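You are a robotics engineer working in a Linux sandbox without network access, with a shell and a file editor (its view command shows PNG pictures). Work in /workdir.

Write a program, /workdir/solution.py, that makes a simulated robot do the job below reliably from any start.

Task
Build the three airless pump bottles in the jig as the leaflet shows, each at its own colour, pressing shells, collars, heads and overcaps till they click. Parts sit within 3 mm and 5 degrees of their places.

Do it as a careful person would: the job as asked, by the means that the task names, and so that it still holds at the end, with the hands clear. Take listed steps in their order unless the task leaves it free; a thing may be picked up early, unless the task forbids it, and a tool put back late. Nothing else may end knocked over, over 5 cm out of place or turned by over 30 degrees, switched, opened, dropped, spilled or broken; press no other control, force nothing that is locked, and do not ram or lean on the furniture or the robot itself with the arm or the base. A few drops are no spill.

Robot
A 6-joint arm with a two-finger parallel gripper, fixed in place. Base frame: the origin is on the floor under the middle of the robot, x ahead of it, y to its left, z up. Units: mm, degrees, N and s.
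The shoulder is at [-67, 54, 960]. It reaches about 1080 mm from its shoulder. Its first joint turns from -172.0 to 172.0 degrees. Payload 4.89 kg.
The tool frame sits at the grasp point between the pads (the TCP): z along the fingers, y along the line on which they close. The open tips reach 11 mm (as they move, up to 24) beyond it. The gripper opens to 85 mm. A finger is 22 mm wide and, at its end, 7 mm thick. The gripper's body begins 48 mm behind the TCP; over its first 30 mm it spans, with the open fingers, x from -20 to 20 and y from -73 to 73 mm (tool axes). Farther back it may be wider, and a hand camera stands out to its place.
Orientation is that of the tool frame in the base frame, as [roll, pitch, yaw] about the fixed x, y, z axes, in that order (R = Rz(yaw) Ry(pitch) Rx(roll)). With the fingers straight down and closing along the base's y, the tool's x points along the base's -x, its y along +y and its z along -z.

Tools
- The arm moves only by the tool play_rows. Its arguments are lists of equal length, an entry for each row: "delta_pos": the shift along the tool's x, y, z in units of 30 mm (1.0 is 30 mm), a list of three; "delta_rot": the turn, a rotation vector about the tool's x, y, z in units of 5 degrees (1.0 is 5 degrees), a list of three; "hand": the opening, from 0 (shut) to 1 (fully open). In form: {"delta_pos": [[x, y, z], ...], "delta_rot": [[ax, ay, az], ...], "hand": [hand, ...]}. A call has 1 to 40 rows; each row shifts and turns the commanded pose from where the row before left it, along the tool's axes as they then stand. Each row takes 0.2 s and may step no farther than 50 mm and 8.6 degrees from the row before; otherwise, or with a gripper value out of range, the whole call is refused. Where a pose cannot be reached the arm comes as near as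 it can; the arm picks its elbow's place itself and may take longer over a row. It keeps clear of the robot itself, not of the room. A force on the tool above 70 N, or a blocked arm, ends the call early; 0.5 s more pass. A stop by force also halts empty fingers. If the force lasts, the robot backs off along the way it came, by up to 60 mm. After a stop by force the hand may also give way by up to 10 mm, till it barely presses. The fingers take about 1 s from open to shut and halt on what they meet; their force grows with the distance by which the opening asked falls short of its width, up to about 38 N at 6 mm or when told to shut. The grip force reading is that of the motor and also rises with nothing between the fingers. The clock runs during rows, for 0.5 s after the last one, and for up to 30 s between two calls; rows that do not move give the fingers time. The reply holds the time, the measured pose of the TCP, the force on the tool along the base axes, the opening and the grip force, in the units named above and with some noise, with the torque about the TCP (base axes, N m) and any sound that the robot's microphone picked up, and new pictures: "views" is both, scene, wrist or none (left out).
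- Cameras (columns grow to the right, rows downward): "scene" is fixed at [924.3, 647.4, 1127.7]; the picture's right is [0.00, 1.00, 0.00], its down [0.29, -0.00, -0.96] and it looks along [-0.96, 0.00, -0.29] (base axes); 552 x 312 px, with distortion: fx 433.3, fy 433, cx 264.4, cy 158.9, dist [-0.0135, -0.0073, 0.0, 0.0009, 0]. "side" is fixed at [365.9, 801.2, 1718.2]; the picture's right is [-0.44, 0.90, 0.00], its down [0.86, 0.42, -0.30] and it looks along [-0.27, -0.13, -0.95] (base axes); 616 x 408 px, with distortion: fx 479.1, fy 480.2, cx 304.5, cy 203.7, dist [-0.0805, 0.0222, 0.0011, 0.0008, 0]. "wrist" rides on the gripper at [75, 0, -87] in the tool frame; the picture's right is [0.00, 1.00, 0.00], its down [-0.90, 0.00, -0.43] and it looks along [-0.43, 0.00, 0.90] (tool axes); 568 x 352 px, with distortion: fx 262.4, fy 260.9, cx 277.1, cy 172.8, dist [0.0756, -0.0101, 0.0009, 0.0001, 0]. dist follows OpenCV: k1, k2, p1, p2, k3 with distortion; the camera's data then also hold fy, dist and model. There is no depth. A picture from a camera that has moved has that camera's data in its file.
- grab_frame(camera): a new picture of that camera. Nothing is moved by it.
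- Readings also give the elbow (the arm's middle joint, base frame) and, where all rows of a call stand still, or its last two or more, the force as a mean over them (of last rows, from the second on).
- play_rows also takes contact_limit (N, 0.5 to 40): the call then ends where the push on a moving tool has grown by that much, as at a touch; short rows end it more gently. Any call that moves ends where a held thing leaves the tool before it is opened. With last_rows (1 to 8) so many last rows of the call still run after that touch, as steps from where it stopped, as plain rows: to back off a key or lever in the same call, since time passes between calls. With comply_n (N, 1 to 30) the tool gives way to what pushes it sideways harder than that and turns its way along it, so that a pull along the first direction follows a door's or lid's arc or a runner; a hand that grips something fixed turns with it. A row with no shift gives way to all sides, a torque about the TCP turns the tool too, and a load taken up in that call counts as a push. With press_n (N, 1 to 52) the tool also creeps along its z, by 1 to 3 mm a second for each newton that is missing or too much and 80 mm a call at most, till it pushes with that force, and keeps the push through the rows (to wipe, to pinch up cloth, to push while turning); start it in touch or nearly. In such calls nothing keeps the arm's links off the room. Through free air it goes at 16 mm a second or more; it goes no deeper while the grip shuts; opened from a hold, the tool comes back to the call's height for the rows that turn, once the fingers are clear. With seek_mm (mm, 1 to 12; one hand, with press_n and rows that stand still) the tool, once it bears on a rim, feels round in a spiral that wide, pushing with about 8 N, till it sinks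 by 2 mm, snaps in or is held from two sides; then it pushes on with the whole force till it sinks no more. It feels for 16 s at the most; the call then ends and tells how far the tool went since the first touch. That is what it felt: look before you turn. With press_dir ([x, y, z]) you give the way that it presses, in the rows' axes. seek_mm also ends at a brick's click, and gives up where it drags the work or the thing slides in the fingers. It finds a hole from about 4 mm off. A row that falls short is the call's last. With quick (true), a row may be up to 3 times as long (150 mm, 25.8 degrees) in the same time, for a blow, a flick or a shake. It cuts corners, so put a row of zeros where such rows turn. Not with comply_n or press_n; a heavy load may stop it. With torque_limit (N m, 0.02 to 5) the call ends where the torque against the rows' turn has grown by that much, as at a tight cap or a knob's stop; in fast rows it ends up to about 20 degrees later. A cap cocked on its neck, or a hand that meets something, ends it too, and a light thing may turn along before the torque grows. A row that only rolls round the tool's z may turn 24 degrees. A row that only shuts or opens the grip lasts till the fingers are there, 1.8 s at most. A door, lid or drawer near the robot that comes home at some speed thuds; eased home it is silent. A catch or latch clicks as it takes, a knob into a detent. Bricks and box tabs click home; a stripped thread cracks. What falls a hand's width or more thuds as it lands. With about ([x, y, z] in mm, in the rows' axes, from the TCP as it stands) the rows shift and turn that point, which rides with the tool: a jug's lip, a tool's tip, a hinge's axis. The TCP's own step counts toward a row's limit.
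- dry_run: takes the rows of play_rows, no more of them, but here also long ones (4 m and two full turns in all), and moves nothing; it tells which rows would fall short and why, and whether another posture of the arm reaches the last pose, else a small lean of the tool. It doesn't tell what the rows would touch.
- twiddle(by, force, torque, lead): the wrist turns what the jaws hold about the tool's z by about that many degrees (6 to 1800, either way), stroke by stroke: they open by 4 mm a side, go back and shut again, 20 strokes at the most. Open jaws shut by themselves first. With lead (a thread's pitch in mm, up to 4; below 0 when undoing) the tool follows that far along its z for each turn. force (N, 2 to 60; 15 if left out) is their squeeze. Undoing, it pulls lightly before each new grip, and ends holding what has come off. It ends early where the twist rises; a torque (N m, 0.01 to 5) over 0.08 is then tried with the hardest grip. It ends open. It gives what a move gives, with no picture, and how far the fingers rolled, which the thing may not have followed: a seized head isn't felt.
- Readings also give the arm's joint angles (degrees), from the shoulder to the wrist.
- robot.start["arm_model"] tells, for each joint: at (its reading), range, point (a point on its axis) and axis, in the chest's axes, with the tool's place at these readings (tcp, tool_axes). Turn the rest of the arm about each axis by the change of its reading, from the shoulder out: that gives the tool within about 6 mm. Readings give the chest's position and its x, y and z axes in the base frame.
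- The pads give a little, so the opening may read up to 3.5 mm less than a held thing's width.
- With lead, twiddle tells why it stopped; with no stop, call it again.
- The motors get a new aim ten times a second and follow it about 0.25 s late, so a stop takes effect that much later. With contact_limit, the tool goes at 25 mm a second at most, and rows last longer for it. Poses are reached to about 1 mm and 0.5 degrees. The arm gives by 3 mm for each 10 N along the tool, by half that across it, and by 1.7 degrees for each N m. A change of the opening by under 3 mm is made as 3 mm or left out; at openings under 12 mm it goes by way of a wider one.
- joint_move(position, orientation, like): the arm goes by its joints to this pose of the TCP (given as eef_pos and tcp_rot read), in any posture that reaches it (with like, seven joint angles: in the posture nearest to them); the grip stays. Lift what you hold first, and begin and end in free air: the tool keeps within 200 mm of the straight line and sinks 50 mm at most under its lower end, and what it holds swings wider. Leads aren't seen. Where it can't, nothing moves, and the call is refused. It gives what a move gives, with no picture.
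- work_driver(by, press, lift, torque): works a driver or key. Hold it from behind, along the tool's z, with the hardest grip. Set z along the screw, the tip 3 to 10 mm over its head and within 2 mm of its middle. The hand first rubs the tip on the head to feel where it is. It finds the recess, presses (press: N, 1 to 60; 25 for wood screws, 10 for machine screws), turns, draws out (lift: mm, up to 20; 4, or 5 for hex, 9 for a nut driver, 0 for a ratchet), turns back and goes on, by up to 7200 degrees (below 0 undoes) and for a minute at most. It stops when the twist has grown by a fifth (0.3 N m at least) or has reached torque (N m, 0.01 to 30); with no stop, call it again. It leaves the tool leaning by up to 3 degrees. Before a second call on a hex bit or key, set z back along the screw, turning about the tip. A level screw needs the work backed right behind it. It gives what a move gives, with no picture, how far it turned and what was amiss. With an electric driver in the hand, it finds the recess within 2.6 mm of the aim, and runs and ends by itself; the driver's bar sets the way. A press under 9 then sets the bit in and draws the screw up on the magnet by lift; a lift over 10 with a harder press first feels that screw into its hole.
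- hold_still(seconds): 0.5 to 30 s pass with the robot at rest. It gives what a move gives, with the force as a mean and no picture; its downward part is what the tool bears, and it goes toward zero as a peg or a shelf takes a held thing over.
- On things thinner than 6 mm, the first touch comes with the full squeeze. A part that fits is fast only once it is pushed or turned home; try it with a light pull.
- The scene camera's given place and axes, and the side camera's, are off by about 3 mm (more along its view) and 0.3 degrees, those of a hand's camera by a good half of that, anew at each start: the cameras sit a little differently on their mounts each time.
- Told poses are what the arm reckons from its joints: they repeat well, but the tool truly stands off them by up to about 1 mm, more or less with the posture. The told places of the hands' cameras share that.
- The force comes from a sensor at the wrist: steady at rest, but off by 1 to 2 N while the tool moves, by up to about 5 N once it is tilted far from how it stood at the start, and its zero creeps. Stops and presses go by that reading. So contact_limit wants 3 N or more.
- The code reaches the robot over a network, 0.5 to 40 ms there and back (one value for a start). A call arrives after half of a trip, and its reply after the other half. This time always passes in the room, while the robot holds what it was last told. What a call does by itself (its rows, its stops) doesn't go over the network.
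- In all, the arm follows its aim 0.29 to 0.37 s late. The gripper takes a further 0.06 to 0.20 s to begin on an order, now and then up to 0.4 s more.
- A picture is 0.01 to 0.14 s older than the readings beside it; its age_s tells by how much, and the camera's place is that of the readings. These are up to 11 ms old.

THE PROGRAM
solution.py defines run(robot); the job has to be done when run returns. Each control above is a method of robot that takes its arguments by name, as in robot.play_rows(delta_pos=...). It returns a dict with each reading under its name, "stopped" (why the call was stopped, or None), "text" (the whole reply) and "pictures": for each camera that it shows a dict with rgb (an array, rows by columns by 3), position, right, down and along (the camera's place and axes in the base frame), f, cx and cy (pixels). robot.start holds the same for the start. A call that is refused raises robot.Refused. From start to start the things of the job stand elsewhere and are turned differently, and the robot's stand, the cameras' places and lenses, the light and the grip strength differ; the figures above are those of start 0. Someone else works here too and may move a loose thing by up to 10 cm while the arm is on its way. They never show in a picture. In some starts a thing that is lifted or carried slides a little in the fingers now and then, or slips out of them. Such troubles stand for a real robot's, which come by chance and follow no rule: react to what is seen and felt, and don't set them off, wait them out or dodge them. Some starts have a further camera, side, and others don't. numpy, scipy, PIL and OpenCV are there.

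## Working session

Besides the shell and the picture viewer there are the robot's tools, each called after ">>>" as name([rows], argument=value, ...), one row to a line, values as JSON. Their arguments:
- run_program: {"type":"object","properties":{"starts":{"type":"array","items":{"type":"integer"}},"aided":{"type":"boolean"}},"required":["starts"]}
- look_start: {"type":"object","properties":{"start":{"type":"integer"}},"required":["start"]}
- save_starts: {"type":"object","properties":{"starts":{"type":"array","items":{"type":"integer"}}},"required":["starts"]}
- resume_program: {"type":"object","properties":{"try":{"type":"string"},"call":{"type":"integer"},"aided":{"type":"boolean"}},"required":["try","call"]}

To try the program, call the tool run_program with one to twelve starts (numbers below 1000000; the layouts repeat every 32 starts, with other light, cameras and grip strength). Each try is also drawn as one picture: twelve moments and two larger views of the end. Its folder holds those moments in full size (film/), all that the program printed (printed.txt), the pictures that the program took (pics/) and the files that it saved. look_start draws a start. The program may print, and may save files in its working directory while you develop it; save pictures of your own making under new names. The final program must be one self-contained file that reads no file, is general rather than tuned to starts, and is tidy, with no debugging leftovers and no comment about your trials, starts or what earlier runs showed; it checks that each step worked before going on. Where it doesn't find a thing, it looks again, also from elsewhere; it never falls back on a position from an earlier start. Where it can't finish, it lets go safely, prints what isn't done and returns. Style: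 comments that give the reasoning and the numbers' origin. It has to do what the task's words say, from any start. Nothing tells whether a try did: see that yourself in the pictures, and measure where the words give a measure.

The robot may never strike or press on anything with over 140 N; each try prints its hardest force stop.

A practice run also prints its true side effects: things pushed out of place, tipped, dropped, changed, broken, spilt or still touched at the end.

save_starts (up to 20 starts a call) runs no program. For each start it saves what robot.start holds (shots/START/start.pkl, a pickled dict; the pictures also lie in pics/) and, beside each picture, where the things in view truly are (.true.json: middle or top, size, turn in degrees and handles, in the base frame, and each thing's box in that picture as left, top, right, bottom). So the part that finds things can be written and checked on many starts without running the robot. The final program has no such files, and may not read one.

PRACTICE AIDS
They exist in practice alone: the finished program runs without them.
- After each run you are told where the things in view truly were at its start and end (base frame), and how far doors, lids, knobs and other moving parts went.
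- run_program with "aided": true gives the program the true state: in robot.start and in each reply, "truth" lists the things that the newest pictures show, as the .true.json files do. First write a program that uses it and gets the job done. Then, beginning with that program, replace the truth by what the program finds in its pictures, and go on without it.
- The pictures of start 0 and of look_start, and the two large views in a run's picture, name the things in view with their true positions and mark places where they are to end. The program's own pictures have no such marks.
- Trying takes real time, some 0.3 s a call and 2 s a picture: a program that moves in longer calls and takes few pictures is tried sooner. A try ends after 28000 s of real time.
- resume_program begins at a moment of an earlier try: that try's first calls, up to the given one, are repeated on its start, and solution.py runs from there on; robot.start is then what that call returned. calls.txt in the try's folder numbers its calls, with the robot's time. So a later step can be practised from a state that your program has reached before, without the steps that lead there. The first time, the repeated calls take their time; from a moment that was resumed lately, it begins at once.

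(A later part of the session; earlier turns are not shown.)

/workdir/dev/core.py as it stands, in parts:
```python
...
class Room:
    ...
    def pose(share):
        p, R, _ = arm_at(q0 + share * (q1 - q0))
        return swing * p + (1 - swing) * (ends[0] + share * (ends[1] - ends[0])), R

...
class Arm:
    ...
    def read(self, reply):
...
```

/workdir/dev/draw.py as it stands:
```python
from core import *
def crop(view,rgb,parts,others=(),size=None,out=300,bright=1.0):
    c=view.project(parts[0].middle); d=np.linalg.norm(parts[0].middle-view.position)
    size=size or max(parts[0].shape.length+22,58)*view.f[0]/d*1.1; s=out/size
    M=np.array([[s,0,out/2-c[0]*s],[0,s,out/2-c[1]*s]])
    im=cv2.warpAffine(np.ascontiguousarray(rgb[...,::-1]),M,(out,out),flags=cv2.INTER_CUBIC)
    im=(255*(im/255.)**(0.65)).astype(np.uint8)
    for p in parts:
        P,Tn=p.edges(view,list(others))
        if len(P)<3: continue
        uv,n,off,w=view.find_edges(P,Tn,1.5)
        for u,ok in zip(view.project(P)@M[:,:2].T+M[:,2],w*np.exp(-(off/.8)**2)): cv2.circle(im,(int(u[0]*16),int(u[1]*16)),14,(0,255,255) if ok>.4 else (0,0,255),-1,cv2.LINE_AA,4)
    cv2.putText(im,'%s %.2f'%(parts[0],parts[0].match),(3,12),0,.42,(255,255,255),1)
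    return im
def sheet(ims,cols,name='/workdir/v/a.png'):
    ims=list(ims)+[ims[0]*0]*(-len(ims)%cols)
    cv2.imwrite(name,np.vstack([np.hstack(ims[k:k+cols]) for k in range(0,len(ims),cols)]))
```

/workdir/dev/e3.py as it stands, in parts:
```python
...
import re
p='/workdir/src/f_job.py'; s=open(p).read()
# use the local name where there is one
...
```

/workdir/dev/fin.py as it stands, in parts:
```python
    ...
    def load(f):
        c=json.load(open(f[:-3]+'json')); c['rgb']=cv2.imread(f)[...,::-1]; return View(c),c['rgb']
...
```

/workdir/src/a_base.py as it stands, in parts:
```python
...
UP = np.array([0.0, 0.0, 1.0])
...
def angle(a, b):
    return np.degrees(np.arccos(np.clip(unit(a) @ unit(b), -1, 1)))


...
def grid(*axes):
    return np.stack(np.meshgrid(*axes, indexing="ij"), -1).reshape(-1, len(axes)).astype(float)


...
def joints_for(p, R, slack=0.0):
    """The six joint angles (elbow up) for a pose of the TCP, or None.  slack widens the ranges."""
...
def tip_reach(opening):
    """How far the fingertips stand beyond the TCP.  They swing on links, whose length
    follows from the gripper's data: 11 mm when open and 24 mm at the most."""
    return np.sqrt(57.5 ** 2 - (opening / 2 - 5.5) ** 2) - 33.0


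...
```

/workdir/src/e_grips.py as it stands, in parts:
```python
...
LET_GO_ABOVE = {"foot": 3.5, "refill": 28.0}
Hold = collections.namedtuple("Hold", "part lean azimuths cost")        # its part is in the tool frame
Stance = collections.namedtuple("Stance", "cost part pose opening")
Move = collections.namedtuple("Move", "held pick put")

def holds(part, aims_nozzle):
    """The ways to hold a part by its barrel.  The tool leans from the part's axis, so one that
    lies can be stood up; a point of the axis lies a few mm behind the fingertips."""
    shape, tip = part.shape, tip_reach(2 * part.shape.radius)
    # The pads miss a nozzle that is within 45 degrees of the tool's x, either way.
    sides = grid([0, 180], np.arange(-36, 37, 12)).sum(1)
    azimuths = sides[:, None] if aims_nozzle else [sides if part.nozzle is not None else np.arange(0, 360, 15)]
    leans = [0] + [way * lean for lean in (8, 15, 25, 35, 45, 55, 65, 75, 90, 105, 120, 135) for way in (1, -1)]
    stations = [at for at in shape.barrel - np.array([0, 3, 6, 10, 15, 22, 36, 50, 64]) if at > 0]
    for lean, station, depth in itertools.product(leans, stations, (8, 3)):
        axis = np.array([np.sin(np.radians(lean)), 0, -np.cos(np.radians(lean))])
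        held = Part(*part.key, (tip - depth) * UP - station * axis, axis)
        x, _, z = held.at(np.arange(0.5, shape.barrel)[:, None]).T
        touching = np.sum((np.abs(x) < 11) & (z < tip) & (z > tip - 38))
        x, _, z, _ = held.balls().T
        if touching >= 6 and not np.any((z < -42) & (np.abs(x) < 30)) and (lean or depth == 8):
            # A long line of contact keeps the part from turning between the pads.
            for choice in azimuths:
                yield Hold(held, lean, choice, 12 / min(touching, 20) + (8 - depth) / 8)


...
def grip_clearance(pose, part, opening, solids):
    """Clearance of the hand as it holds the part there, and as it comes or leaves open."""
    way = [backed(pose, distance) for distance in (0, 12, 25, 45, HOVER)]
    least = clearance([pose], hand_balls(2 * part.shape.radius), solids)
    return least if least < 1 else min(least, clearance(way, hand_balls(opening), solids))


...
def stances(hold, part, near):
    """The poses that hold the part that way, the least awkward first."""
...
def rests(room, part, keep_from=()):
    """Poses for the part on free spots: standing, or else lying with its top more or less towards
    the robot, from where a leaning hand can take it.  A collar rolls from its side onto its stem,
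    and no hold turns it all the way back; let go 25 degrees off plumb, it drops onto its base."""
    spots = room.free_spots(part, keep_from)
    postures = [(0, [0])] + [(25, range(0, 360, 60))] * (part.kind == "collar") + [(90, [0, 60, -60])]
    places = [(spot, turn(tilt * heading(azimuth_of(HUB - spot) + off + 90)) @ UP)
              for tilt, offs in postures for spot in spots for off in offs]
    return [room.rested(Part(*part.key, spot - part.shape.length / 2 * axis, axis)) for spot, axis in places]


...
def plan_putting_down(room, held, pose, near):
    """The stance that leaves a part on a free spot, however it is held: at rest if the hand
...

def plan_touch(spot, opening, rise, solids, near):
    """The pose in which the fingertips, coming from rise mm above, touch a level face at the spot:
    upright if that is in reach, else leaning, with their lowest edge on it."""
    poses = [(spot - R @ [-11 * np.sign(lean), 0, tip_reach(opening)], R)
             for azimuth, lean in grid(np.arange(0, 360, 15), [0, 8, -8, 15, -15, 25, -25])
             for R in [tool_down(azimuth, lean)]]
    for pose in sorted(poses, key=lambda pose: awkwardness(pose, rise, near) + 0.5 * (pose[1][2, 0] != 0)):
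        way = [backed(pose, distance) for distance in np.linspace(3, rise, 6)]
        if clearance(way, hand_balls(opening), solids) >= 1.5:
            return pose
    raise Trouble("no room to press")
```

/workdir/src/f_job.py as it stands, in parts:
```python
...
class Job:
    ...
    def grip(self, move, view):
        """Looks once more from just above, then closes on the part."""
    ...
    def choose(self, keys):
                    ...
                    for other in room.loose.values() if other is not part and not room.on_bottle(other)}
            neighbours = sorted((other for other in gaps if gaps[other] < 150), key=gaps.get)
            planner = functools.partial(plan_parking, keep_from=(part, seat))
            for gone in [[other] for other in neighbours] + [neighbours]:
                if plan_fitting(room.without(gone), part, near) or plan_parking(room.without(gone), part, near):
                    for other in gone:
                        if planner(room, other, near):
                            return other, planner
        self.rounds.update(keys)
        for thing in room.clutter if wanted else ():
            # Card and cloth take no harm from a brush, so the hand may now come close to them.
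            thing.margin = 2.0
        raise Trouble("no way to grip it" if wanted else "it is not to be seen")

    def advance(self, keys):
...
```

```bash
cd /workdir; cat dev/t_far.py dev/t_far2.py 2>/dev/null; cat dev/rl.py; cat dev/dbg.py; cat /tmp/bash_jobs.1000/7706d164c3e9/stdout | tail; cat dev/mc*.txt 2>/dev/null | grep -c OK;  cat dev/mc*.txt 2>/dev/null | grep FAIL; ls dev; nproc
```

```text
from rl import *
import json
r=Run('019_start70'); j=r.job(397,'advance'); room=j['room']; room.handled=set(); room.tumbled={('refill','teal')}
d='/workdir/runs/022_start2022/pics/'
views=[]
for n in (373,375,377,379,382,384,386,388,390):
    c=json.load(open(d+'%d_wrist.json'%n)); c['rgb']=cv2.imread(d+'%d_wrist.png'%n)[...,::-1]
    ax=np.array([c['right'],c['down'],c['along']]); A=np.array([[0,1,0],[-.903,0,-.43],[-.43,0,.903]]); R=ax.T@A
    views.append(View(c,(np.array(c['position'])-R@CAMERA_AT,R,85)))
jig,m,sh=fit_jig(room.jig,views,768.); print(jig.origin,m,sh)
room.loose={}
for c in COLOURS: room.search(views,c,STEPS[2:])
for p in room.loose.values(): print(p,p.middle,p.axis,round(p.match,2))
pickle.dump(room,open('far.pkl','wb'))
print(room.clutter[0].middle,room.clutter[0].half,room.mat.middle,room.mat.half)
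from rl import *
room=pickle.load(open('far.pkl','rb')); p=room.loose['refill','teal']; near=np.array([40,60,50,90,110,0.])
print(np.linalg.norm((p.middle-HUB)[:2]),azimuth_of(p.middle-HUB),azimuth_of(p.axis))
n=0
for h in holds(p,False):
    st=stances(h,p,near)
    for s in st:
        n+=1
        print(h.lean,h.part.base.round(),round(angle(s.pose[1][:,2],-UP)),round(azimuth_of(s.pose[1][:,2])),round(s.cost,1),round(grip_clearance(s.pose,p,36,room.solids([p.key])),1)) if n<20 else None
print(n)
# any pose at all that reaches it?
for tilt in range(0,75,8):
    ok=[]
    for az in range(0,360,15):
        for roll in range(0,360,15):
            R=tool_down(az,tilt)@turn([0,0,roll])
            q=joints_for(p.middle-15*R[:,2],R)
            if q is not None: ok.append((az,round(q[2])))
    print(tilt,sorted(set(ok))[:12])
"""replay helpers for whole runs"""
from data import *
from draw import *
class Run:
    def __init__(s,d):
        s.d=d=d if d.startswith('/') else '/workdir/runs/'+d
        s.log=pickle.load(open(d+'/log.pkl','rb')); s.state=pickle.load(open(d+'/state.pkl','rb'))
        s.keys=[k for k in s.state if isinstance(k,tuple)]; s.off=0
    def job(s,n,tag=None):
        k=max((k for k in s.keys if k[0]<=n and tag in (None,k[1])),key=lambda k:k[0]); return pickle.loads(s.state[k])[0]
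    def rgb(s,n): return cv2.imread(sorted(glob.glob(s.d+'/pics/*_wrist.png'),key=lambda f:int(f.split('/')[-1][:-10]))[s.shots().index(n-s.off)])[...,::-1]
    def view(s,n):
        o=dict(s.log[n-s.off]); o['pictures']={'wrist':dict(o['pictures']['wrist'],rgb=s.rgb(n))}
        v=view_of(o); v.correct(s.job(max(n,60))['mount']); return v
    def truth(s,n): return {key_of(t['name']):t for t in s.log[n-s.off].get('truth',[])}
    def shots(s): return [n for n,o in enumerate(s.log) if 'wrist' in o['pictures']]
"""dev wrapper: traces the job into trace.txt and logs replies"""
import sys,pickle,time,traceback
import numpy as np
import core
from core import *
from data import key_of
np.set_printoptions(precision=1,suppress=True,linewidth=200)
class Spy:
    def __init__(s,robot):
        s.r=robot; s.start=robot.start; s.Refused=robot.Refused; s.log=[]; s.T={}; s.t=0; s.n=0; s.note(robot.start)
    def note(s,o):
        s.t=o.get('time',s.t)
        if o.get('pictures'): s.T={key_of(t['name']):t for t in o.get('truth',[])}
        e={k:v for k,v in o.items() if k!='pictures'}
        e['pictures']={k:{a:b for a,b in p.items() if a!='rgb'} for k,p in (o.get('pictures') or {}).items()}
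        s.log.append(e)
    def play_rows(s,**k):
        o=s.r.play_rows(**k); s.n+=1; s.note(o)
        h=[l for l in o['text'].split('\n') if l.startswith('heard')]
        if h or o['stopped']: say('      !',*h,o['stopped'] or '')
        return o
    def __getattr__(s,n): return getattr(s.r,n)
S=None; F=None; STATE={}
def say(*a): print('%4d %6.1f'%(S.n,S.t),*a,file=F,flush=True)
def vs(part):
    t=S.T.get(part.key)
    if not t: return ''
    x=' dnoz %.1f'%wrap(azimuth_of(part.nozzle)-t['yaw']+90) if part.nozzle is not None and part.axis[2]>.9 else ''
    return 'err %s dtilt %.1f%s'%(part.at(part.shape.length/2)-t['centre'],angle(part.axis,UP)-t['tilt'],x)
def hook(cls,name,before=None,after=None):
    f=getattr(cls,name)
    def g(*a,**k):
        c=before(*a,**k) if before else None
        r=f(*a,**k)
        if after: after(c,r,*a,**k)
        return r
    setattr(cls,name,g)
def snap(job,tag):
    STATE[S.n,tag]=pickle.dumps(({k:v for k,v in job.__dict__.items() if k!='arm'}|{'held':job.arm.held},job.arm.aim,job.arm.opening,job.arm.clicked))
def install():
    oi=Trouble.__init__
    def ti(self,*a):
        oi(self,*a); say('TROUBLE',*a); print('%d %.0fs'%(S.n,S.t),str(a[0])[:90])
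    Trouble.__init__=ti
    hook(Job,'learn_table',after=lambda c,r,j,sh:say('table',j.room.jig.origin,'%.1f'%j.room.jig.yaw,np.round(j.mount,2),len(j.room.loose),'match',np.round(sorted(p.match for p in j.room.loose.values())[:3],2).tolist()))
    hook(Job,'feel_jig',after=lambda c,r,j:say('felt %.1f seen %.1f'%(r,j.room.jig.origin[2])))
    hook(Job,'survey',after=lambda c,r,j:say('survey',len(j.room.loose)+sum(j.done.values()),[(str(p),round(float(p.match),2)) for p in j.room.loose.values() if p.match<.45 or p.axis[2]<.99]))
    hook(Job,'advance',before=lambda j,k:(snap(j,'advance'),say('== advance',k[0][0],[c for _,c in k]))[0])
    hook(Job,'recover',before=lambda j,k:snap(j,'recover'))
    hook(Room,'stray_colour',after=lambda c,r,*a:STATE.__setitem__('stray',r))
    hook(Job,'confirm',before=lambda j,k,v:(snap(j,'confirm'),j.room.loose[k])[1],after=lambda c,r,j,k,v:say('  confirm',r,'m %.2f'%r.match,'moved',r.middle-c.middle,'tilt %.0f'%angle(r.axis,UP),'stray %.0f'%STATE['stray'],vs(r),'' if r.nozzle is None else 'noz %.1f'%wrap(azimuth_of(r.nozzle)-j.room.jig.yaw+90)))
    def g(j,m,v): say('  grip lean %.0f cost %.1f/%.1f open %.0f'%(np.degrees(np.arctan2(m.held.axis[0],-m.held.axis[2])),m.pick.cost,m.put.cost,m.pick.opening),m.held.base)
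    hook(Job,'grip',before=g,after=lambda c,r,j,m,v:say('  gripped w %.1f'%j.arm.width,'F',j.arm.force))
    hook(Job,'measure_held',before=lambda j,v:(snap(j,'held'),j.arm.held)[1],after=lambda c,r,j,v:say('  held shift',j.arm.held.middle-c.middle,'turn %.1f'%angle(j.arm.held.axis,c.axis),'m %.2f'%fit_edges(j.arm.held.carried(*j.arm.pose),[v],[],np.eye(3)*.01,np.eye(3)*.01,(1.5,)).match,vs(j.arm.held.carried(*j.arm.pose))))
    hook(Job,'measure_bottle',before=lambda j,c,v:j.room.bottles[c],after=lambda c,r,j,k,v:say('  bottle shift',j.room.bottles[k].base-c.base,'off pocket',j.room.bottles[k].base-j.room.jig.pocket(k),'m %.2f'%fit_edges(j.room.bottles[k],[v],j.room.solids([c.key])[1:]+(j.arm.held.carried(*j.arm.pose).solids() if j.arm.held else []),np.eye(3)*.01,np.eye(3)*.01,(1.5,)).match))
    op=Job.push
    def push(j,floor):
        rec=[]; z=j.arm.force.copy(); c=len(j.arm.clicked)
        try:
            for f,p in op(j,floor):
                rec.append('%.1f:%.0f%s'%(j.arm.p[2]-floor,f,'*'*(len(j.arm.clicked)-c))); c=len(j.arm.clicked); side=(j.arm.force-z)[:2]; yield f,p
        finally: say('    push',' '.join(rec),side if rec else '')
    Job.push=push
    hook(Job,'press_home',before=lambda j,p:say('  press',p))
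def start(robot):
    global S,F
    S=Spy(robot); F=open('trace.txt','w'); install(); return S
def dump():
    pickle.dump(S.log,open('log.pkl','wb')); pickle.dump(STATE,open('state.pkl','wb'))
def run(robot):
    s=start(robot)
    try: core.run(s)
    except Exception: print(traceback.format_exc()[-900:])
    finally: dump()
def resume(robot,folder,n,tag='advance'):
    s=start(robot); s.n=n; job=Job(s); d,aim,op,cl=pickle.loads(pickle.load(open(folder+'/state.pkl','rb'))[n,tag])
    job.arm.held=d.pop('held'); job.__dict__.update(d); job.arm.aim,job.arm.opening,job.arm.clicked=aim,op,cl if isinstance(cl,set) else set()
    return job
310 31
      4 FAIL
    306 OK
306
270 FAIL 016_start48 head teal [-58. 118. -20.] reach 884 tilt 180 az -24 none,none 7s
97 FAIL 019_start81 refill purple [-56.  48.  -6.] reach 854 tilt 90 az 63 none,none 19s
155 FAIL 019_start70 collar purple [144.  21.  -2.] reach 966 tilt 90 az 108 none,none 8s
277 FAIL 016_start48 refill purple [-409.  188.  -14.] reach 1127 tilt 90 az -22 none,none 4s
__pycache__
build.sh
core.py
crop1.py
data.py
dbg.py
draw.py
e1.py
e10.py
e2.py
e3.py
e4.py
e5.py
e6.py
e7.py
e8.py
e9.py
ed.py
far.pkl
fin.py
final_v1.py
grip.py
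held0.pkl
held1.pkl
lib0.py
lint.py
mc.pkl
mc0.txt
mc1.txt
mc_make.py
mc_run.py
meas.py
meas2.py
mont.py
moves.py
noz.pkl
par.sh
pics.py
rl.py
t_b.py
t_c.py
t_c2.py
t_c3.py
t_cal.py
t_d.py
t_drift.py
t_drop.py
t_e.py
t_far.py
t_far2.py
t_far3.py
t_fin.py
t_fing.py
t_fj.py
t_held.py
t_held2.py
t_held3.py
t_ins.py
t_j.py
t_jig.py
t_map.py
t_n.py
t_n2.py
t_n3.py
t_n4.py
t_n5.py
t_n6.py
t_n7.py
t_parts.py
t_pd.py
t_plan.py
t_rims.py
t_room.py
t_stat.py
t_stray.py
t_unl.py
t_vote.py
t_x.py
tr.sh
2
```

```bash
cd /workdir; cat src/c_room.py; sed -n 1,140p src/a_base.py
```

```text
# --------------------------------------------------------------------------
# The table and what stands on it
# --------------------------------------------------------------------------

LEAFLET_WIDTH, LEAFLET_HEIGHT, LEAFLET_LEAN = 420.0, 300.0, 29.0       # an A3 card on a prop


def seen_at(views, images, points):
    """For each view: its image's values at the points, and whether it sees them."""
    uv = [view.project(np.float32(points)) for view in views]
    return (np.array([sample(image, at) for image, at in zip(images, uv)]),
            np.array([sample(view.clear, at) for view, at in zip(views, uv)]) > 0.99)


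def find_mat(jig, views):
    """The dark mat lies square with the jig and ends where the bright table begins."""
    xs, ys = np.arange(-600, 601, 4.0), np.arange(-400, 301, 4.0)
    light, seen = seen_at(views, [view.light for view in views], jig.to_base(grid(xs, ys, [-JIG_HEIGHT])))
    darkest = np.where(seen, light, 255).min(0) * seen.any(0)
    level = np.where(seen.any(0), (light * seen).sum(0) / np.maximum(seen.sum(0), 1), darkest).reshape(len(xs), len(ys))
    ends = []
    for places, rows in ((xs, level[:, (ys > -180) & (ys < 20)]), (ys, level[np.abs(xs) < 240].T)):
        profile = np.percentile(rows, 30, axis=1)
        bright = profile > 1.45 * np.median(profile[np.abs(places + 70) < 100])
        ends.append((np.max(places[bright & (places < 0)], initial=places[0]),
                     np.min(places[bright & (places > 0)], initial=places[-1])))
    (x0, x1), (y0, y1) = ends
    return Solid(jig.origin, jig.R, (x0, y0, -JIG_HEIGHT - 30), (x1, y1, -JIG_HEIGHT), 1.0)


def find_leaflet(jig, views):
    """The leaning plane behind the jig on which all views agree about the print: what is
    darker than the white round it.  Its solid takes in the prop behind it."""
    images = []
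    for view in views:
        paper = cv2.morphologyEx(view.light, cv2.MORPH_CLOSE, np.ones((21, 21)))
        darkness = (1 - view.light / (paper + 1)) * (paper > 0.6 * np.percentile(paper, 95))
        images.append(cv2.GaussianBlur(darkness, (0, 0), 1.2))
    us, vs = np.arange(-340, 341, 5.0), np.arange(20, LEAFLET_HEIGHT, 5.0)
    sheet = grid(us, [0], vs)

    def plane(x):
        return (jig.to_base([0, x[0], -JIG_HEIGHT - MAT_THICKNESS]),
                jig.R @ turn([0, 0, x[1]]) @ turn([-LEAFLET_LEAN, 0, 0]))

    def agreement(x):
        origin, R = plane(x)
        ink, seen = seen_at(views, images, sheet @ R.T + origin)
        count = seen.sum(0)
        mean = (ink * seen).sum(0) / np.maximum(count, 1)
        spread = np.sqrt((((ink - mean) * seen) ** 2).sum(0) / np.maximum(count - 1, 1))
        return np.clip(mean - 2 * spread, 0, 0.2) * (count >= 2) * np.minimum(count, 4) / 4

    x = max(grid(np.arange(84, 240, 12), np.arange(-20, 21, 5)), key=lambda x: agreement(x).sum())
    for step in (0.5, 0.25):
        x = max(x + grid([-12, 0, 12], [-5, 0, 5]) * step, key=lambda x: agreement(x).sum())
    drawn = sheet[agreement(x) > 0.08, 0]
    if len(drawn) < 100:
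        return None
    # The print ends within 35 mm of the card's sides; what was not seen of it may lie on either side.
    left, right = np.percentile(drawn, [1, 99]) + [-35, 35]
    return Solid(*plane(x), (min(left, right - LEAFLET_WIDTH), 0, 0),
                 (max(right, left + LEAFLET_WIDTH), 140, LEAFLET_HEIGHT + 10), 10.0)


class Heap:
    """Something shapeless, like a cloth, as the points of a 12 mm grid that it fills."""
    margin = 9.0

    def __init__(self, points):
        self.points, self.tree, self.top = points, cKDTree(points), points[:, 2].max()
        self.middle, self.half = (points.max(0) + points.min(0)) / 2, np.ptp(points, axis=0) / 2

    def corners(self):
        return self.points

    def distance(self, points):
        return self.tree.query(points)[0]

    def hides(self, points, eye):
        return np.zeros(len(points), bool)


def find_heaps(jig, views):
    """Whatever has a bottle's colour from all sides and is far bigger than any part.
    A crumpled cloth is lower than 70 mm; what seems higher is only what it hides."""
    axes = np.arange(-750, 751, 12.0), np.arange(-300, 451, 12.0), np.arange(-22, 40, 12.0)
    points, heaps = jig.to_base(grid(*axes)), []
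    values, seen = seen_at(views, [np.dstack([view.colour[name] for name in COLOURS]) for view in views], points)
    for colour in np.moveaxis(values, 2, 0):
        filled = (seen.sum(0) >= 2) & ((colour * seen).sum(0) > 0.8 * seen.sum(0))
        labels, _ = ndimage.label(filled.reshape([len(axis) for axis in axes]))
        # The largest part fills 50 of the grid's cells.
        for label in np.flatnonzero(np.bincount(labels.ravel()) > 200)[1:]:
            heaps.append(Heap(points[labels.ravel() == label]))
    return heaps


class Room:
    """All that is known of the table: the fixed things, the loose parts by kind and colour,
    and the bottles by colour, as far as they are built."""

    def __init__(self, jig):
        self.jig, self.loose, self.bottles = jig, {}, {}
        self.handled = set()        # parts that have been in the fingers
        self.tumbled = set()        # those of them not set down upright, which may be upside down
        self.table_z = jig.mat_z - MAT_THICKNESS
        # Until it has been seen, the arm keeps off all that could stand there.
        self.mat = Solid(jig.origin, jig.R, (-900, -400, -100), (900, 600, 80), 5.0)
        self.clutter = [Solid(jig.origin, jig.R @ turn([-20, 0, 0]), (-900, 90, -100), (900, 600, 330), 5.0)]
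        self.backdrop = []

    def measure(self, views):
        self.mat, self.clutter = find_mat(self.jig, views), [find_leaflet(self.jig, views) or self.clutter[0]]
        self.clutter += find_heaps(self.jig, views)
        corners = [thing.corners() for thing in self.clutter]
        self.backdrop = [points[points[:, 2] > self.table_z - 1] for points in corners]

    def solids(self, without=(), working_on=None):
        """working_on: the colour of a bottle that the fingers have to come close to."""
        jig = self.jig
        fixed = [Solid(jig.origin, jig.R, (-900, -400, -100), (900, 600, self.table_z - jig.origin[2]), 1.0),
                 Solid(jig.origin, jig.R, (JIG_X[0], JIG_Y[0], -JIG_HEIGHT), (JIG_X[1], JIG_Y[1], 0), 1.0), self.mat]
        margins = [(part, 3.0) for part in self.loose.values()]
        margins += [(bottle, 0.6 if colour == working_on else 3.0) for colour, bottle in self.bottles.items()]
        return fixed + self.clutter + [solid for part, margin in margins if part.key not in without
                                       for solid in part.solids(margin)]

    def seat(self, kind, colour):
        """The part where it is to end, on its bottle as that stands."""
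        floor = self.bottles[colour].base if colour in self.bottles else self.jig.pocket(colour)
        nozzle = -self.jig.R[:, 1] if kind == "head" else None
        return Part(kind, colour, floor + SHAPES[kind, colour].seat * UP, UP, nozzle)

    def on_bottle(self, part):
        """Whether the part is in its place, or perched on the rim of it."""
        off = part.base - self.seat(*part.key).base
        return np.hypot(*off[:2]) < 6 and -5 < off[2] < engagement(*part.key) + 6 and angle(part.axis, UP) < 20

    def entered(self, part):
        """Whether it is past that rim, so that a straight push takes it home."""
        rim = self.seat(*part.key).base[2] + engagement(*part.key)
        return self.on_bottle(part) and part.base[2] < rim - 2.7 and angle(part.axis, UP) < 7

    def without(self, parts):
        """The room as it would be with these parts taken away."""
        room = copy.copy(self)
        room.loose = {key: part for key, part in self.loose.items() if part not in parts}
        return room

    def foreseen(self, part):
        """The room with this part alone on the table, and the bottles as tall as they can be at its turn."""
        room, step = self.without(self.loose.values()), STEPS.index(part.kind)
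        kinds = {colour: STEPS[:step + (colour != part.colour)] for colour in COLOURS}
        room.bottles = {colour: Part("built " + kinds[colour][-1], colour, self.jig.pocket(colour), UP)
                        for colour in COLOURS if kinds[colour]}
        return room

    def free_spots(self, part, keep_from):
        """A few places on the mat, in easy reach, with room all round and near the part,
        but out of the way of a hand that works at the parts to keep from."""
        spots = self.jig.to_base(grid(np.arange(-420, 421, 20), np.arange(-240, 101, 20), [-JIG_HEIGHT]))
        others = [solid for solid in self.solids(without=[part.key]) if solid.top > self.mat.top + 1]
        room = np.min([solid.distance(spots + 10 * UP) for solid in others], axis=0)
        for other in keep_from:
            room = np.minimum(room, np.linalg.norm(spots - other.middle, axis=1) - 110)
        inside = (self.mat.half - np.abs((spots - self.mat.middle) @ self.mat.R))[:, :2].min(1)
        costs = (np.linalg.norm(spots - part.middle, axis=1)
                 + 12 * np.maximum(95 - room, 0) + 20 * np.maximum(70 - inside, 0)
                 + 5 * np.maximum(np.abs(np.linalg.norm((spots - HUB)[:, :2], axis=1) - 660) - 170, 0))
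        chosen = []
        for spot in spots[np.argsort(costs)][((room > 50) & (inside > 45))[np.argsort(costs)]]:
            if len(chosen) < 3 and all(np.linalg.norm(spot - other) > 70 for other in chosen):
                chosen.append(spot)
        return chosen

    def floor(self, spot):
        """The height of what a part there would rest on."""
        x, y, _ = self.jig.to_local(spot)
        if JIG_X[0] < x < JIG_X[1] and JIG_Y[0] < y < JIG_Y[1]:
            in_pocket = min(np.hypot(x - at, y) for at in POCKET_X.values()) < 8
            return self.jig.origin[2] - POCKET_DEPTH * in_pocket
        return self.jig.mat_z if self.mat.distance(np.array([[*spot[:2], self.mat.top - 1]]))[0] < 0 else self.table_z

    def rested(self, part):
        return part.moved(UP * (self.floor(part.middle) - part.lowest))

    def evidence(self, view, colour, parts):
        """One colour in a view, and where it tells anything: not where a known thing accounts
        for it, nor where another colour may stand in front."""
        shown = view.colour[colour]
        other = sum(view.colour.values()) - shown > 0.3
        spoken_for = view.outline([self.jig.label(colour)] + self.backdrop, grow=4)
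        for part in itertools.chain(self.bottles.values(), parts):
            if part.colour == colour:
                spoken_for |= part.outline(view, grow=3)
        known = view.clear * ~other * ~(spoken_for & (shown > 0.05))
        return shown * known, known

    def stray_colour(self, view, spot):
        """The area (square mm) of colour within 90 mm of the spot that no known thing accounts for."""
        near = view.outline([spot + np.vstack([ring(90, z, 16)[0] for z in (-10, 30)])])
        stray = sum(self.evidence(view, colour, self.loose.values())[0] for colour in COLOURS) > 0.6
        stray = cv2.morphologyEx(np.uint8(stray & near), cv2.MORPH_OPEN, np.ones((3, 3)))
        return stray.sum() * (np.linalg.norm(spot - view.position) / view.f[0]) ** 2

    def refine(self, part, views):
        """The pose near this one that fits the views' edges best.  A part is taken to rest flat,
        and a standing one to be upright, unless another pose fits clearly better."""
        views = sorted((view for view in views if view.sees(part.middle[None])[0]),
                       key=lambda view: np.linalg.norm(view.position - part.middle))[:7]
        others = self.solids(without=[part.key])[1:]
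        if self.on_bottle(part):
            return self.refine_on_bottle(part, views, others)

        lies, pivot = abs(part.axis[2]) < 0.5, part.shape.painted_middle
        axis = unit(part.axis * [1, 1, 0]) if lies else UP
        # A refill cannot stand on its neck, and a collar on its stem only leaning.
        ways = (1, -1) if lies or (part.key in self.tumbled and part.kind not in ("refill", "collar")) else (1,)
        starts = [self.rested(Part(*part.key, part.at(pivot) - way * pivot * axis, way * axis)) for way in ways]
        resting = others, np.diag([3, 3, 0.7]), np.diag([0.5, 0.5, 8])
        fits = [fit_edges(start, views, *resting) for start in starts]
        if lies and 0.2 < max(fit.match for fit in fits) < 0.55:
            fits += [fit_edges(start.moved(slide * axis), views, *resting) for start in starts for slide in (-7, 7)]
        best = max(fits, key=lambda fit: fit.support if fit.support > 0 else fit.match - 1)
        # On the edge of the mat or the jig, or on another part, it may lean.
        around = best.middle + ring(best.shape.length / 2 if lies else best.shape.radius, 0, 8)[0]
        floors = {self.floor(spot) for spot in around}
        toppled = part.kind == "collar" and part.key in self.tumbled
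        if len(floors) > 1 or 5 < angle(part.axis, UP) % 90 < 85 or 0.2 * (not toppled) <= best.match < 0.45:
            free = others, np.eye(3) * 3, np.eye(3) * 6
            leans = np.outer([-12, 12], np.cross(UP, best.axis)) if lies else ring(20, 0, 6)[0]
            starts = [best.moved(np.zeros(3), lean) for lean in leans]
            if toppled:
                # Upside down a collar rests on its stem and its rim, 38 degrees off plumb.
                starts += [Part(*part.key, part.at(pivot) - pivot * way, way) for way in unit(ring(0.78, -1, 12)[0])]
            starts = [part] + [start.moved(UP * (min(floors) - start.lowest)) for start in starts]
            starts = [fit_edges(start, views[:4], *free, (4, 3, 2)) for start in starts]
            leaning = fit_edges(max(starts, key=lambda fit: fit.match), views, *free)
            if leaning.match > best.match + 0.06 and min(abs(leaning.lowest - floor) for floor in floors) < 3:
                return leaning
        return best

    def refine_on_bottle(self, part, views, others):
        """A part on its bottle is upright, or else cocked: down at one side and on the rim at the other.
        A refill's bore and a head's stem leave no room for that."""
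        best = fit_edges(part, views, others, np.diag([2, 2, 1.0]), np.eye(3) * 1.5)
        if best.match < 0.5 and part.kind not in ("refill", "head"):
            depth = engagement(*part.key)
            base, slope = self.seat(*part.key).at(depth / 2), min(depth / 2 / part.shape.radius, 0.22)
            cocked = max((fit_edges(Part(*part.key, base, axis), views[:4], others, np.eye(3), np.eye(3) * 4)
                          for axis in ring(slope, 1, 6)[0]), key=lambda fit: fit.match)
            if cocked.match > best.match + 0.12:
                return cocked
        return best

    def search(self, views, colour, kinds):
        """Finds these kinds of one colour, the other loose parts being where they are known to be.
        The spot where most views show the colour is taken first; every kind is tried there in
        every posture, and what the best of them covers is struck out.  In the end the kinds are
        dealt out to the spots, one to each."""
        places = self.jig.to_base(grid(np.arange(-600, 601, 8.0), np.arange(-320, 361, 8.0), np.arange(-16, 60, 14.0)))
        taken = self.clutter + [solid for bottle in self.bottles.values() for solid in bottle.solids()]
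        open_ = np.all([thing.distance(places) > 8 for thing in taken], axis=0)
        spots, struck = [], list(self.loose.values())
        for _ in range(len(kinds) + 4):
            evidence = [self.evidence(view, colour, struck) for view in views]
            blurred, seen = seen_at(views, [cv2.GaussianBlur(np.dstack(pair), (0, 0), 6) for pair in evidence], places)
            # The root lets a refill's thin band count nearly as much as a whole part.
            near = np.abs(blurred[..., 0]) ** 0.25
            say = seen * np.where((near > 0.3) | (blurred[..., 1] > 0.95), 1, 0.3)
            votes = (near * say).sum(0) / np.maximum(say.sum(0) + 1, 3.5) * open_
            if votes.max() < 0.22:
                break
            spot = places[votes.argmax()]
            open_ &= np.linalg.norm(places - spot, axis=1) > 22
            tried = self.try_kinds(views, evidence, colour, kinds, spot)
            best, merit = max(tried, key=lambda entry: entry[1])
            if merit > 0:
                spots.append(tried)
                struck.append(best)
        merits = np.array([[merit for _, merit in tried] for tried in spots]).reshape(-1, len(kinds))
        for row, column in zip(*linear_sum_assignment(np.sqrt(merits), maximize=True)):
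            if merits[row, column] > 0:
                self.loose[kinds[column], colour] = spots[row][column][0]

    def try_kinds(self, views, evidence, colour, kinds, spot):
        """For each kind: its best pose near the spot, and its merit by colour and by edges."""
        glimpse, tried = Glimpse(views, evidence, spot, 52), []
        for kind in kinds:
            starts = [Part(kind, colour, spot - SHAPES[kind, colour].painted_middle * axis, axis)
                      for axis in [UP, *heading(np.arange(0, 180, 45.0))]]
            standing, *lying = [glimpse.fit(self.rested(part), (16, 10, 6)) for part in starts]
            rough = standing, max(lying, key=lambda entry: entry[1])
            tried.append([glimpse.fit(self.rested(part), (5, 3, 3)) for part, _ in rough])
        most = max(gain for poses in tried for _, gain in poses)
        results = []
        for poses in tried:
            fits = [(self.refine(part, views), gain) for part, gain in poses if gain > max(0.7 * most, 8)]
            merits = [(part, gain * part.match * (part.match > 0.3)) for part, gain in fits]
            results.append(max(merits, key=lambda entry: entry[1], default=(None, 0.0)))
        return results
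"""Builds the three airless pump bottles in their jig.

The leaflet's steps are taken in order: feet, shells, refills, collars, heads
(nozzles to the labels' side), overcaps.  All places come from the wrist camera,
which is first calibrated on the jig.  Every part is looked at before it is
gripped and again in the fingers, and is pressed home with the fingertips.

Units: mm, degrees, N; base frame unless said otherwise.
"""
import collections
import contextlib
import copy
import functools
import itertools

import cv2
import numpy as np
from scipy import ndimage
from scipy.optimize import least_squares, linear_sum_assignment
from scipy.spatial import cKDTree
from scipy.spatial.transform import Rotation

UP = np.array([0.0, 0.0, 1.0])
COLOURS = ("pink", "teal", "purple")
STEPS = ("foot", "shell", "refill", "collar", "head", "overcap")

# The jig, measured in close pictures.  Its frame: origin at the middle pocket on
# the top face, x from pink to purple, y away from the labels.
POCKET_X = {"pink": -80.0, "teal": 0.0, "purple": 80.0}
POCKET_DEPTH = 8.0
JIG_X, JIG_Y, JIG_HEIGHT = (-118.0, 118.0), (-44.0, 30.0), 20.0
LABEL_X, LABEL_Y = (-24.0, 24.0), (-40.0, -25.0)
MAT_THICKNESS = 8.0


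class Trouble(Exception):
    """A step did not go as expected; the job looks again and plans anew."""


# --------------------------------------------------------------------------
# Geometry and kinematics
# --------------------------------------------------------------------------

def unit(v):
    v = np.asarray(v, float)
    return v / np.maximum(np.linalg.norm(v, axis=-1, keepdims=True), 1e-9)


def turn(rotvec):
    """Rotation matrix of a rotation vector in degrees."""
    return Rotation.from_rotvec(np.asarray(rotvec, float), degrees=True).as_matrix()


def turn_between(A, B):
    """Rotation vector (degrees, base axes) that takes orientation A to B."""
    return Rotation.from_matrix(B @ A.T).as_rotvec(degrees=True)


def angle(a, b):
    return np.degrees(np.arccos(np.clip(unit(a) @ unit(b), -1, 1)))


def heading(azimuth):
    a = np.radians(azimuth)
    return np.stack([np.cos(a), np.sin(a), 0 * a], -1)


def azimuth_of(v):
    return np.degrees(np.arctan2(v[1], v[0]))


def wrap(a):
    return (a + 180) % 360 - 180


def frame(axis):
    """Orientations (..., 3, 3) whose z is axis; the identity for UP."""
    z = unit(axis)
    y = unit(np.cross(z, np.where(np.abs(z[..., 2:]) > 0.8, [1.0, 0, 0], UP)))
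    return np.stack([np.cross(y, z), y, z], -1)


def tool_down(azimuth, lean=0.0):
    """Tool orientation with the camera's side towards azimuth.  The fingers point
    down and, with a positive lean (camera on top), towards that azimuth."""
    h, t = heading(azimuth), np.radians(lean)
    x, z = h * np.cos(t) + UP * np.sin(t), h * np.sin(t) - UP * np.cos(t)
    return np.column_stack([x, np.cross(z, x), z])


def grid(*axes):
    return np.stack(np.meshgrid(*axes, indexing="ij"), -1).reshape(-1, len(axes)).astype(float)


def ring(radius, z, count):
    """Points of a level circle, and its tangents."""
    spokes = heading(np.arange(count) * 360.0 / count)
    return radius * spokes + z * UP, np.cross(UP, spokes)


class Solid:
    """A box, or a cylinder along its z.  margin: the least distance to keep from it,
    which is as large as its place is unsure."""

    def __init__(self, origin, R, low, high, margin, is_round=False):
        low, high = np.array(low, float), np.array(high, float)
        self.middle, self.half, self.R = origin + R @ (low + high) / 2, np.abs(high - low) / 2, R
        self.margin, self.is_round = margin, is_round
        self.top = self.middle[2] + np.abs(R[2]) @ self.half

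    def corners(self):
        """Points that span it; so many for a large box that a picture of a bit of it holds some."""
        if self.is_round:
            local = np.vstack([ring(self.half[0], z, 24)[0] for z in (-self.half[2], self.half[2])])
        else:
            local = grid(*[np.linspace(-half, half, 2 + int(half / 10)) for half in self.half])
        return local @ self.R.T + self.middle

    def distance(self, points):
        local = np.abs((points - self.middle) @ self.R)
        out = local - self.half
        if self.is_round:
            out = np.c_[np.hypot(local[:, 0], local[:, 1]) - self.half[0], out[:, 2]]
        return np.linalg.norm(np.maximum(out, 0), axis=1) + np.minimum(out.max(1), 0)

    def hides(self, points, eye):
        """Whether it stands between the points and the eye; its own surface does not."""
        start, way, half = (points - self.middle) @ self.R, (eye - points) @ self.R + 1e-9, self.half - 0.8
        ends = np.stack([(-half - start) / way, (half - start) / way])
        enter, leave = np.maximum(ends.min(0).max(1), 0), np.minimum(ends.max(0).min(1), 1)
        if self.is_round:
            a, b = (way[:, :2] ** 2).sum(1), (way[:, :2] * start[:, :2]).sum(1)
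            root = np.sqrt(np.maximum(b * b - a * ((start[:, :2] ** 2).sum(1) - half[0] ** 2), 0))
            enter, leave = np.maximum(enter, (-b - root) / a), np.minimum(leave, (-b + root) / a)
        return enter < leave


# Link lengths as robot.start["arm_model"] gives them.
HUB = np.array([60.0, 0.0, 960.0])
UPPER_ARM, FOREARM, SIDE_OFFSET, WRIST_LINK, HAND_LENGTH = 425.0, 392.0, 134.0, 100.0, 242.0
```

```bash
cd /workdir; cat dev/ed.py dev/build.sh; cp -r src dev/src_v1
python3 - <<'E'
import re
p='src/e_grips.py'; s=open(p).read()
def sub(a,b):
    global s
    assert s.count(a)==1,(a,s.count(a)); s=s.replace(a,b)
sub('''def holds(part, aims_nozzle):
    """The ways to hold a part by its barrel.  The tool leans from the part's axis, so one that
    lies can be stood up; a point of the axis lies a few mm behind the fingertips."""
    shape, tip = part.shape, tip_reach(2 * part.shape.radius)
    # The pads miss a nozzle that is within 45 degrees of the tool's x, either way.
    sides = grid([0, 180], np.arange(-36, 37, 12)).sum(1)
    azimuths = sides[:, None] if aims_nozzle else [sides if part.nozzle is not None else np.arange(0, 360, 15)]
    leans = [0] + [way * lean for lean in (8, 15, 25, 35, 45, 55, 65, 75, 90, 105, 120, 135) for way in (1, -1)]
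    stations = [at for at in shape.barrel - np.array([0, 3, 6, 10, 15, 22, 36, 50, 64]) if at > 0]
    for lean, station, depth in itertools.product(leans, stations, (8, 3)):
''','''def holds(part, aims_nozzle, leans=LEANS, depths=(8, 3), step=15):
    """The ways to hold a part by its barrel, step degrees apart round it.  The tool leans from the part's
    axis, so one that lies can be stood up; a point of the axis lies that deep behind the fingertips."""
    shape, tip = part.shape, tip_reach(2 * part.shape.radius)
    # The pads miss a nozzle that is within 45 degrees of the tool's x, either way.
    sides = grid([0, 180], np.arange(-36, 37, 0.8 * step)).sum(1)
    azimuths = sides[:, None] if aims_nozzle else [sides if part.nozzle is not None else np.arange(0, 360, step)]
    stations = [at for at in shape.barrel - np.array([0, 3, 6, 10, 15, 22, 36, 50, 64]) if at > 0]
    for lean, station, depth in itertools.product(leans, stations, depths):
''')
sub('''Hold = collections.namedtuple("Hold"''','''LEANS = [0] + [way * lean for lean in (8, 15, 25, 35, 45, 55, 65, 75, 90, 105, 120, 135) for way in (1, -1)]
Hold = collections.namedtuple("Hold"''')
sub('''A collar rolls from its side onto its stem,
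    and no hold''','''A collar may roll from its side onto its stem,
    and no hold''')
sub('''def plan_touch(''','''def plan_fetching(room, part, near):
    """The last resort for a part that lies far out or hemmed in: the clearest of three times finer
    holds, by the very fingertips and with only 3 mm to spare on either side, takes it to a free spot."""
    solids, opening = room.solids([part.key]), 2 * (part.shape.radius + 3)
    grips = [(grip_clearance(pick.pose, part, opening, solids), hold, pick)
             for hold in holds(part, False, leans=range(-135, 136, 5), depths=(3, 1.5), step=5)
             for pick in stances(hold, part, near)]
    grips = [(hold.cost + 0.1 * pick.cost - spare, hold, pick) for spare, hold, pick in grips if spare >= 1]
    if not grips:
        return None
    _, hold, pick = min(grips, key=lambda grip: grip[0])
    return Move(hold.part, pick._replace(opening=opening), plan_putting_down(room, hold.part, pick.pose, near))


def plan_touch(''')
open(p,'w').write(s)
p='src/f_job.py'; s=open(p).read()
sub('''        self.rounds.update(keys)
        for thing in room.clutter if wanted else ():
''','''        self.rounds.update(keys)
        for part in wanted:
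            if plan_fetching(room, part, near):
                return part, plan_fetching
        for thing in room.clutter if wanted else ():
''')
open(p,'w').write(s)
E
bash dev/build.sh; cd dev; cat > t_far4.py <<'E'
from rl import *
import time
cases=pickle.load(open('mc.pkl','rb'))
rooms=[(pickle.load(open('far.pkl','rb')),('refill','teal'))]+[(cases[i][2],cases[i][1]) for i in (155,97,270,277)]
near=np.array([40,60,50,90,110,0.])
for room,key in rooms:
  for mg in (10,2.):
    p=room.loose[key]; t0=time.time()
    for t in room.clutter: t.margin=mg
    m=plan_fetching(room,p,near)
    if m:
        R=m.pick.pose[1]
        print(key,mg,'lean %.0f'%np.degrees(np.arctan2(m.held.axis[0],-m.held.axis[2])),m.held.base,'clr %.1f'%grip_clearance(m.pick.pose,p,m.pick.opening,room.solids([key])),'tilt %.0f pad %.2f'%(angle(R[:,2],-UP),R[2,1]),joints_for(*m.pick.pose),'put',m.put.part.middle,m.put.part.axis,'%.0fs'%(time.time()-t0),flush=True)
    else: print(key,mg,None,'%.0fs'%(time.time()-t0),flush=True)
E
python3 t_far4.py
```

```text
def sub(p,*pairs):
    p='/workdir/src/'+p; s=open(p).read()
    for a,b in pairs:
        assert a in s,(p,a)
        s=s.replace(a,b)
    open(p,'w').write(s)
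def cut(p,a,b,new):
    p='/workdir/src/'+p; s=open(p).read(); i=s.index(a); j=s.index(b,i) if b else len(s)
    open(p,'w').write(s[:i]+new+s[j:])
#!/bin/bash
cd /workdir; cat src/[a-y]_*.py > dev/core.py
('refill', 'teal') 10 lean 90 [-8.   0.  22.4] clr 1.9 tilt 25 pad 0.42 [ 39.5  80.5  19.9 125.1  86.   81.3] put [335.8 724.7 761.6] [-0.4 -0.9  0. ] 1s
('refill', 'teal') 2.0 lean 90 [-8.   0.  22.4] clr 1.9 tilt 25 pad 0.42 [ 39.5  80.5  19.9 125.1  86.   81.3] put [335.8 724.7 761.6] [-0.4 -0.9  0. ] 1s
('collar', 'purple') 10 lean -105 [ 6.8  0.  18.3] clr 3.0 tilt 25 pad -0.34 [  33.9   78.2   20.2  107.    66.6 -123.9] put [637.8 565.1 766.1] [-0.7 -0.7 -0. ] 2s
('collar', 'purple') 2.0 lean -105 [ 6.8  0.  18.3] clr 3.0 tilt 25 pad -0.34 [  33.9   78.2   20.2  107.    66.6 -123.9] put [637.8 565.1 766.1] [-0.7 -0.7 -0. ] 2s
('refill', 'purple') 10 None 7s
('refill', 'purple') 2.0 None 7s
('head', 'teal') 10 None 5s
('head', 'teal') 2.0 None 5s
('refill', 'purple') 10 None 1s
('refill', 'purple') 2.0 None 1s
```

```bash
cd /workdir/dev; python3 - <<'E'
from rl import *
room=pickle.load(open('far.pkl','rb'))
print(room.jig.origin,room.jig.yaw,{c:(str(b),b.base) for c,b in room.bottles.items()})
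for p in room.loose.values(): print(p,p.middle,p.axis,round(p.match,2))
E
sed -n 355,395p ../runs/022_start2022/calls.txt | tr '\n' ';'; ls ../runs/022_start2022/pics | grep wrist.png | sort -n | tr '\n' ' ' | cut -c1-2000; grep -n "def fit_jig" -A12 ../src/b_view.py ../src/c_parts.py
```

```text
[554.9 702.3 768.1] 0.0006650523140334604 {'pink': ('pink built shell', array([475.7, 702.5, 760.1])), 'teal': ('teal built shell', array([554.7, 703.4, 760.1])), 'purple': ('purple built shell', array([635.1, 701.6, 760.1]))}
pink overcap [364.7 593.3 763.8] [ 0. -0.  1.] 0.83
pink head [610.7 611.1 756.4] [-0. -0.  1.] 0.8
pink collar [668.9 517.1 763.1] [-0.  0.  1.] 0.77
pink refill [454.5 521.4 773.8] [-0. -0.  1.] 0.74
teal collar [420.8 596.3 763. ] [ 0. -0.  1.] 0.73
teal overcap [754.8 590.1 763.5] [-0. -0.  1.] 0.81
teal head [511.8 568.4 756.2] [-0. -0.  1.] 0.73
teal refill [722.1 772.2 761.8] [-0.8  0.7 -0. ] 0.62
purple collar [696.7 594.2 762.9] [-0. -0.  1.] 0.72
purple overcap [265.9 603.4 763.6] [ 0. -0.  1.] 0.81
purple head [744.8 517.  756.3] [-0. -0.  1.] 0.84
purple refill [193.8 605.5 789.8] [ 0. -0.  1.] 0.75
355 640.8 s play_rows;356 643.0 s play_rows;357 643.9 s play_rows;358 644.7 s play_rows;359 645.5 s play_rows;360 646.4 s play_rows;361 648.2 s play_rows;362 649.6 s play_rows;363 653.3 s play_rows;364 654.2 s play_rows;365 656.0 s play_rows;366 656.8 s play_rows;367 657.7 s play_rows;368 658.5 s play_rows;369 659.4 s play_rows;370 660.2 s play_rows;371 661.0 s play_rows;372 661.9 s play_rows;373 662.7 s play_rows;374 663.5 s play_rows;375 664.4 s play_rows;376 665.2 s play_rows;377 666.1 s play_rows;378 666.9 s play_rows;379 668.0 s play_rows;380 669.4 s play_rows;381 670.4 s play_rows;382 671.5 s play_rows;383 672.3 s play_rows;384 673.6 s play_rows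;385 674.9 s play_rows;386 675.7 s play_rows;387 676.6 s play_rows;388 677.4 s play_rows;389 678.2 s play_rows;390 679.1 s play_rows;391 679.9 s play_rows;392 680.8 s play_rows;393 681.6 s play_rows;394 682.4 s play_rows;395 683.3 s play_rows;000_wrist.png 002_wrist.png 005_wrist.png 007_wrist.png 010_wrist.png 013_wrist.png 015_wrist.png 018_wrist.png 020_wrist.png 023_wrist.png 025_wrist.png 028_wrist.png 030_wrist.png 033_wrist.png 035_wrist.png 046_wrist.png 049_wrist.png 061_wrist.png 080_wrist.png 083_wrist.png 089_wrist.png 091_wrist.png 093_wrist.png 096_wrist.png 098_wrist.png 100_wrist.png 103_wrist.png 105_wrist.png 107_wrist.png 111_wrist.png 113_wrist.png 124_wrist.png 137_wrist.png 152_wrist.png 154_wrist.png 165_wrist.png 177_wrist.png 190_wrist.png 192_wrist.png 203_wrist.png 216_wrist.png 231_wrist.png 233_wrist.png 241_wrist.png 254_wrist.png 270_wrist.png 272_wrist.png 282_wrist.png 297_wrist.png 313_wrist.png 315_wrist.png 326_wrist.png 342_wrist.png 358_wrist.png 360_wrist.png 373_wrist.png 375_wrist.png 377_wrist.png 379_wrist.png 382_wrist.png 384_wrist.png 386_wrist.png 388_wrist.png 390_wrist.png 393_wrist.png 395_wrist.png 405_wrist.png 425_wrist.png 454_wrist.png 457_wrist.png 467_wrist.png 486_wrist.png 508_wrist.png 510_wrist.png 512_wrist.png 514_wrist.png 516_wrist.png 518_wrist.png 520_wrist.png 523_wrist.png 525_wrist.png 528_wrist.png 530_wrist.png 532_wrist.png 534_wrist.png 537_wrist.png 539_wrist.png 541_wrist.png 543_wrist.png 545_wrist.png 548_wrist.png 550_wrist.png 552_wrist.png 554_wrist.png 557_wrist.png 559_wrist.png 561_wrist.png 563_wrist.png 565_wrist.png 568_wrist.png 570_wrist.png 572_wrist.png 575_wrist.png 577_wrist.png 579_wrist.png 581_wrist.png 583_wrist.png 585_wrist.png 588_wrist.png 590_wrist.png 592_wrist.png 595_wrist.png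 597_wrist.png 599_wrist.png 601_wrist.png 603_wrist.png 605_wrist.png 608_wrist.png 610_wrist.png 612_wrist.png 614_wrist.png 617_wrist.png 619_wrist.png 621_wrist.png 623_wrist.png 625_wrist.png 628_wrist.png 630_wrist.png 632_wrist.png 634_wrist.png 636_wrist.png 638_wrist.png 640_wrist.png 643_wrist.png 645_wrist.png 648_wrist.png 650_wrist.png 652_wrist.png 654_wrist.png 656_wrist.png 658_wrist.png 660_wrist.png 662_wrist.pn
../src/b_view.py:203:def fit_jig(jig, views, touched=None):
../src/b_view.py-204-    """Fits the jig's edges in all views, and the camera's mount with them; touched is the
../src/b_view.py-205-    height of its top, once felt.  Gives the jig, the mount's error and the share of edges met."""
../src/b_view.py-206-    points, tangents = Jig.edges()
../src/b_view.py-207-    x = np.r_[jig.origin, jig.yaw, np.zeros(6)]
../src/b_view.py-208-    # The mount is told to be off by about 2 mm and 0.2 degrees.
../src/b_view.py-209-    mount_sd = np.repeat([2.0, 0.2], 3)
../src/b_view.py-210-
../src/b_view.py-211-    def place(x):
../src/b_view.py-212-        for view in views:
../src/b_view.py-213-            view.correct(x[4:])
../src/b_view.py-214-        return Jig(x[:3], x[3])
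../src/b_view.py-215-
```

```bash
cd /workdir/runs/022_start2022; awk '{printf "%d:%.1f ", $1, $2-p; p=$2}' calls.txt | tr ' ' '\n' | sed -n 290,365p | tr '\n' ' '; echo; cat pics/390_wrist.json | head -c 600; echo; ls -la --time-style=full-iso pics | sed -n 1,8p
```

```text
290:1.8 291:0.9 292:0.8 293:0.9 294:0.8 295:0.8 296:0.9 297:0.8 298:0.9 299:0.8 300:1.1 301:1.4 302:1.0 303:1.1 304:0.8 305:3.6 306:1.2 307:0.8 308:0.9 309:0.8 310:0.9 311:0.8 312:0.8 313:0.9 314:0.8 315:0.9 316:0.8 317:1.0 318:1.1 319:6.7 320:0.8 321:3.8 322:0.8 323:1.0 324:2.0 325:0.9 326:0.8 327:0.8 328:0.9 329:2.0 330:1.5 331:1.8 332:1.7 333:4.1 334:0.9 335:2.1 336:0.9 337:1.9 338:0.9 339:2.3 340:0.9 341:3.7 342:0.8 343:2.4 344:0.9 345:2.3 346:0.9 347:3.7 348:0.9 349:3.7 350:0.9 351:18.8 352:0.8 353:3.3 354:0.9 355:0.9 356:2.2 357:0.9 358:0.8 359:0.8 360:0.9 361:1.8 362:1.4 363:3.7 364:0.9 365:1.8 
{"position": [526.8, 500.8, 982.1], "right": [-1.0, -0.0024, -0.0005], "down": [-0.0019, 0.6678, 0.7444], "along": [-0.0015, 0.7444, -0.6678], "f": 262.4, "cx": 277.1, "cy": 172.8, "fy": 260.9, "dist": [0.0756, -0.0101, 0.0009, 0.0001, 0], "model": "radial", "age_s": 0.129}
total 55080
drwxr-xr-x 2 agent agent  16384 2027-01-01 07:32:17.114318895 +0000 .
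drwxr-xr-x 4 agent agent   4096 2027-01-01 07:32:54.249138197 +0000 ..
-rw-r--r-- 1 agent agent    270 1970-01-01 00:00:00.000000000 +0000 000_scene.json
-rw-r--r-- 1 agent agent 261478 1970-01-01 00:00:00.000000000 +0000 000_scene.png
-rw-r--r-- 1 agent agent    273 1970-01-01 00:00:00.000000000 +0000 000_side.json
-rw-r--r-- 1 agent agent 375655 1970-01-01 00:00:00.000000000 +0000 000_side.png
-rw-r--r-- 1 agent agent    273 1970-01-01 00:00:00.000000000 +0000 000_wrist.json
```

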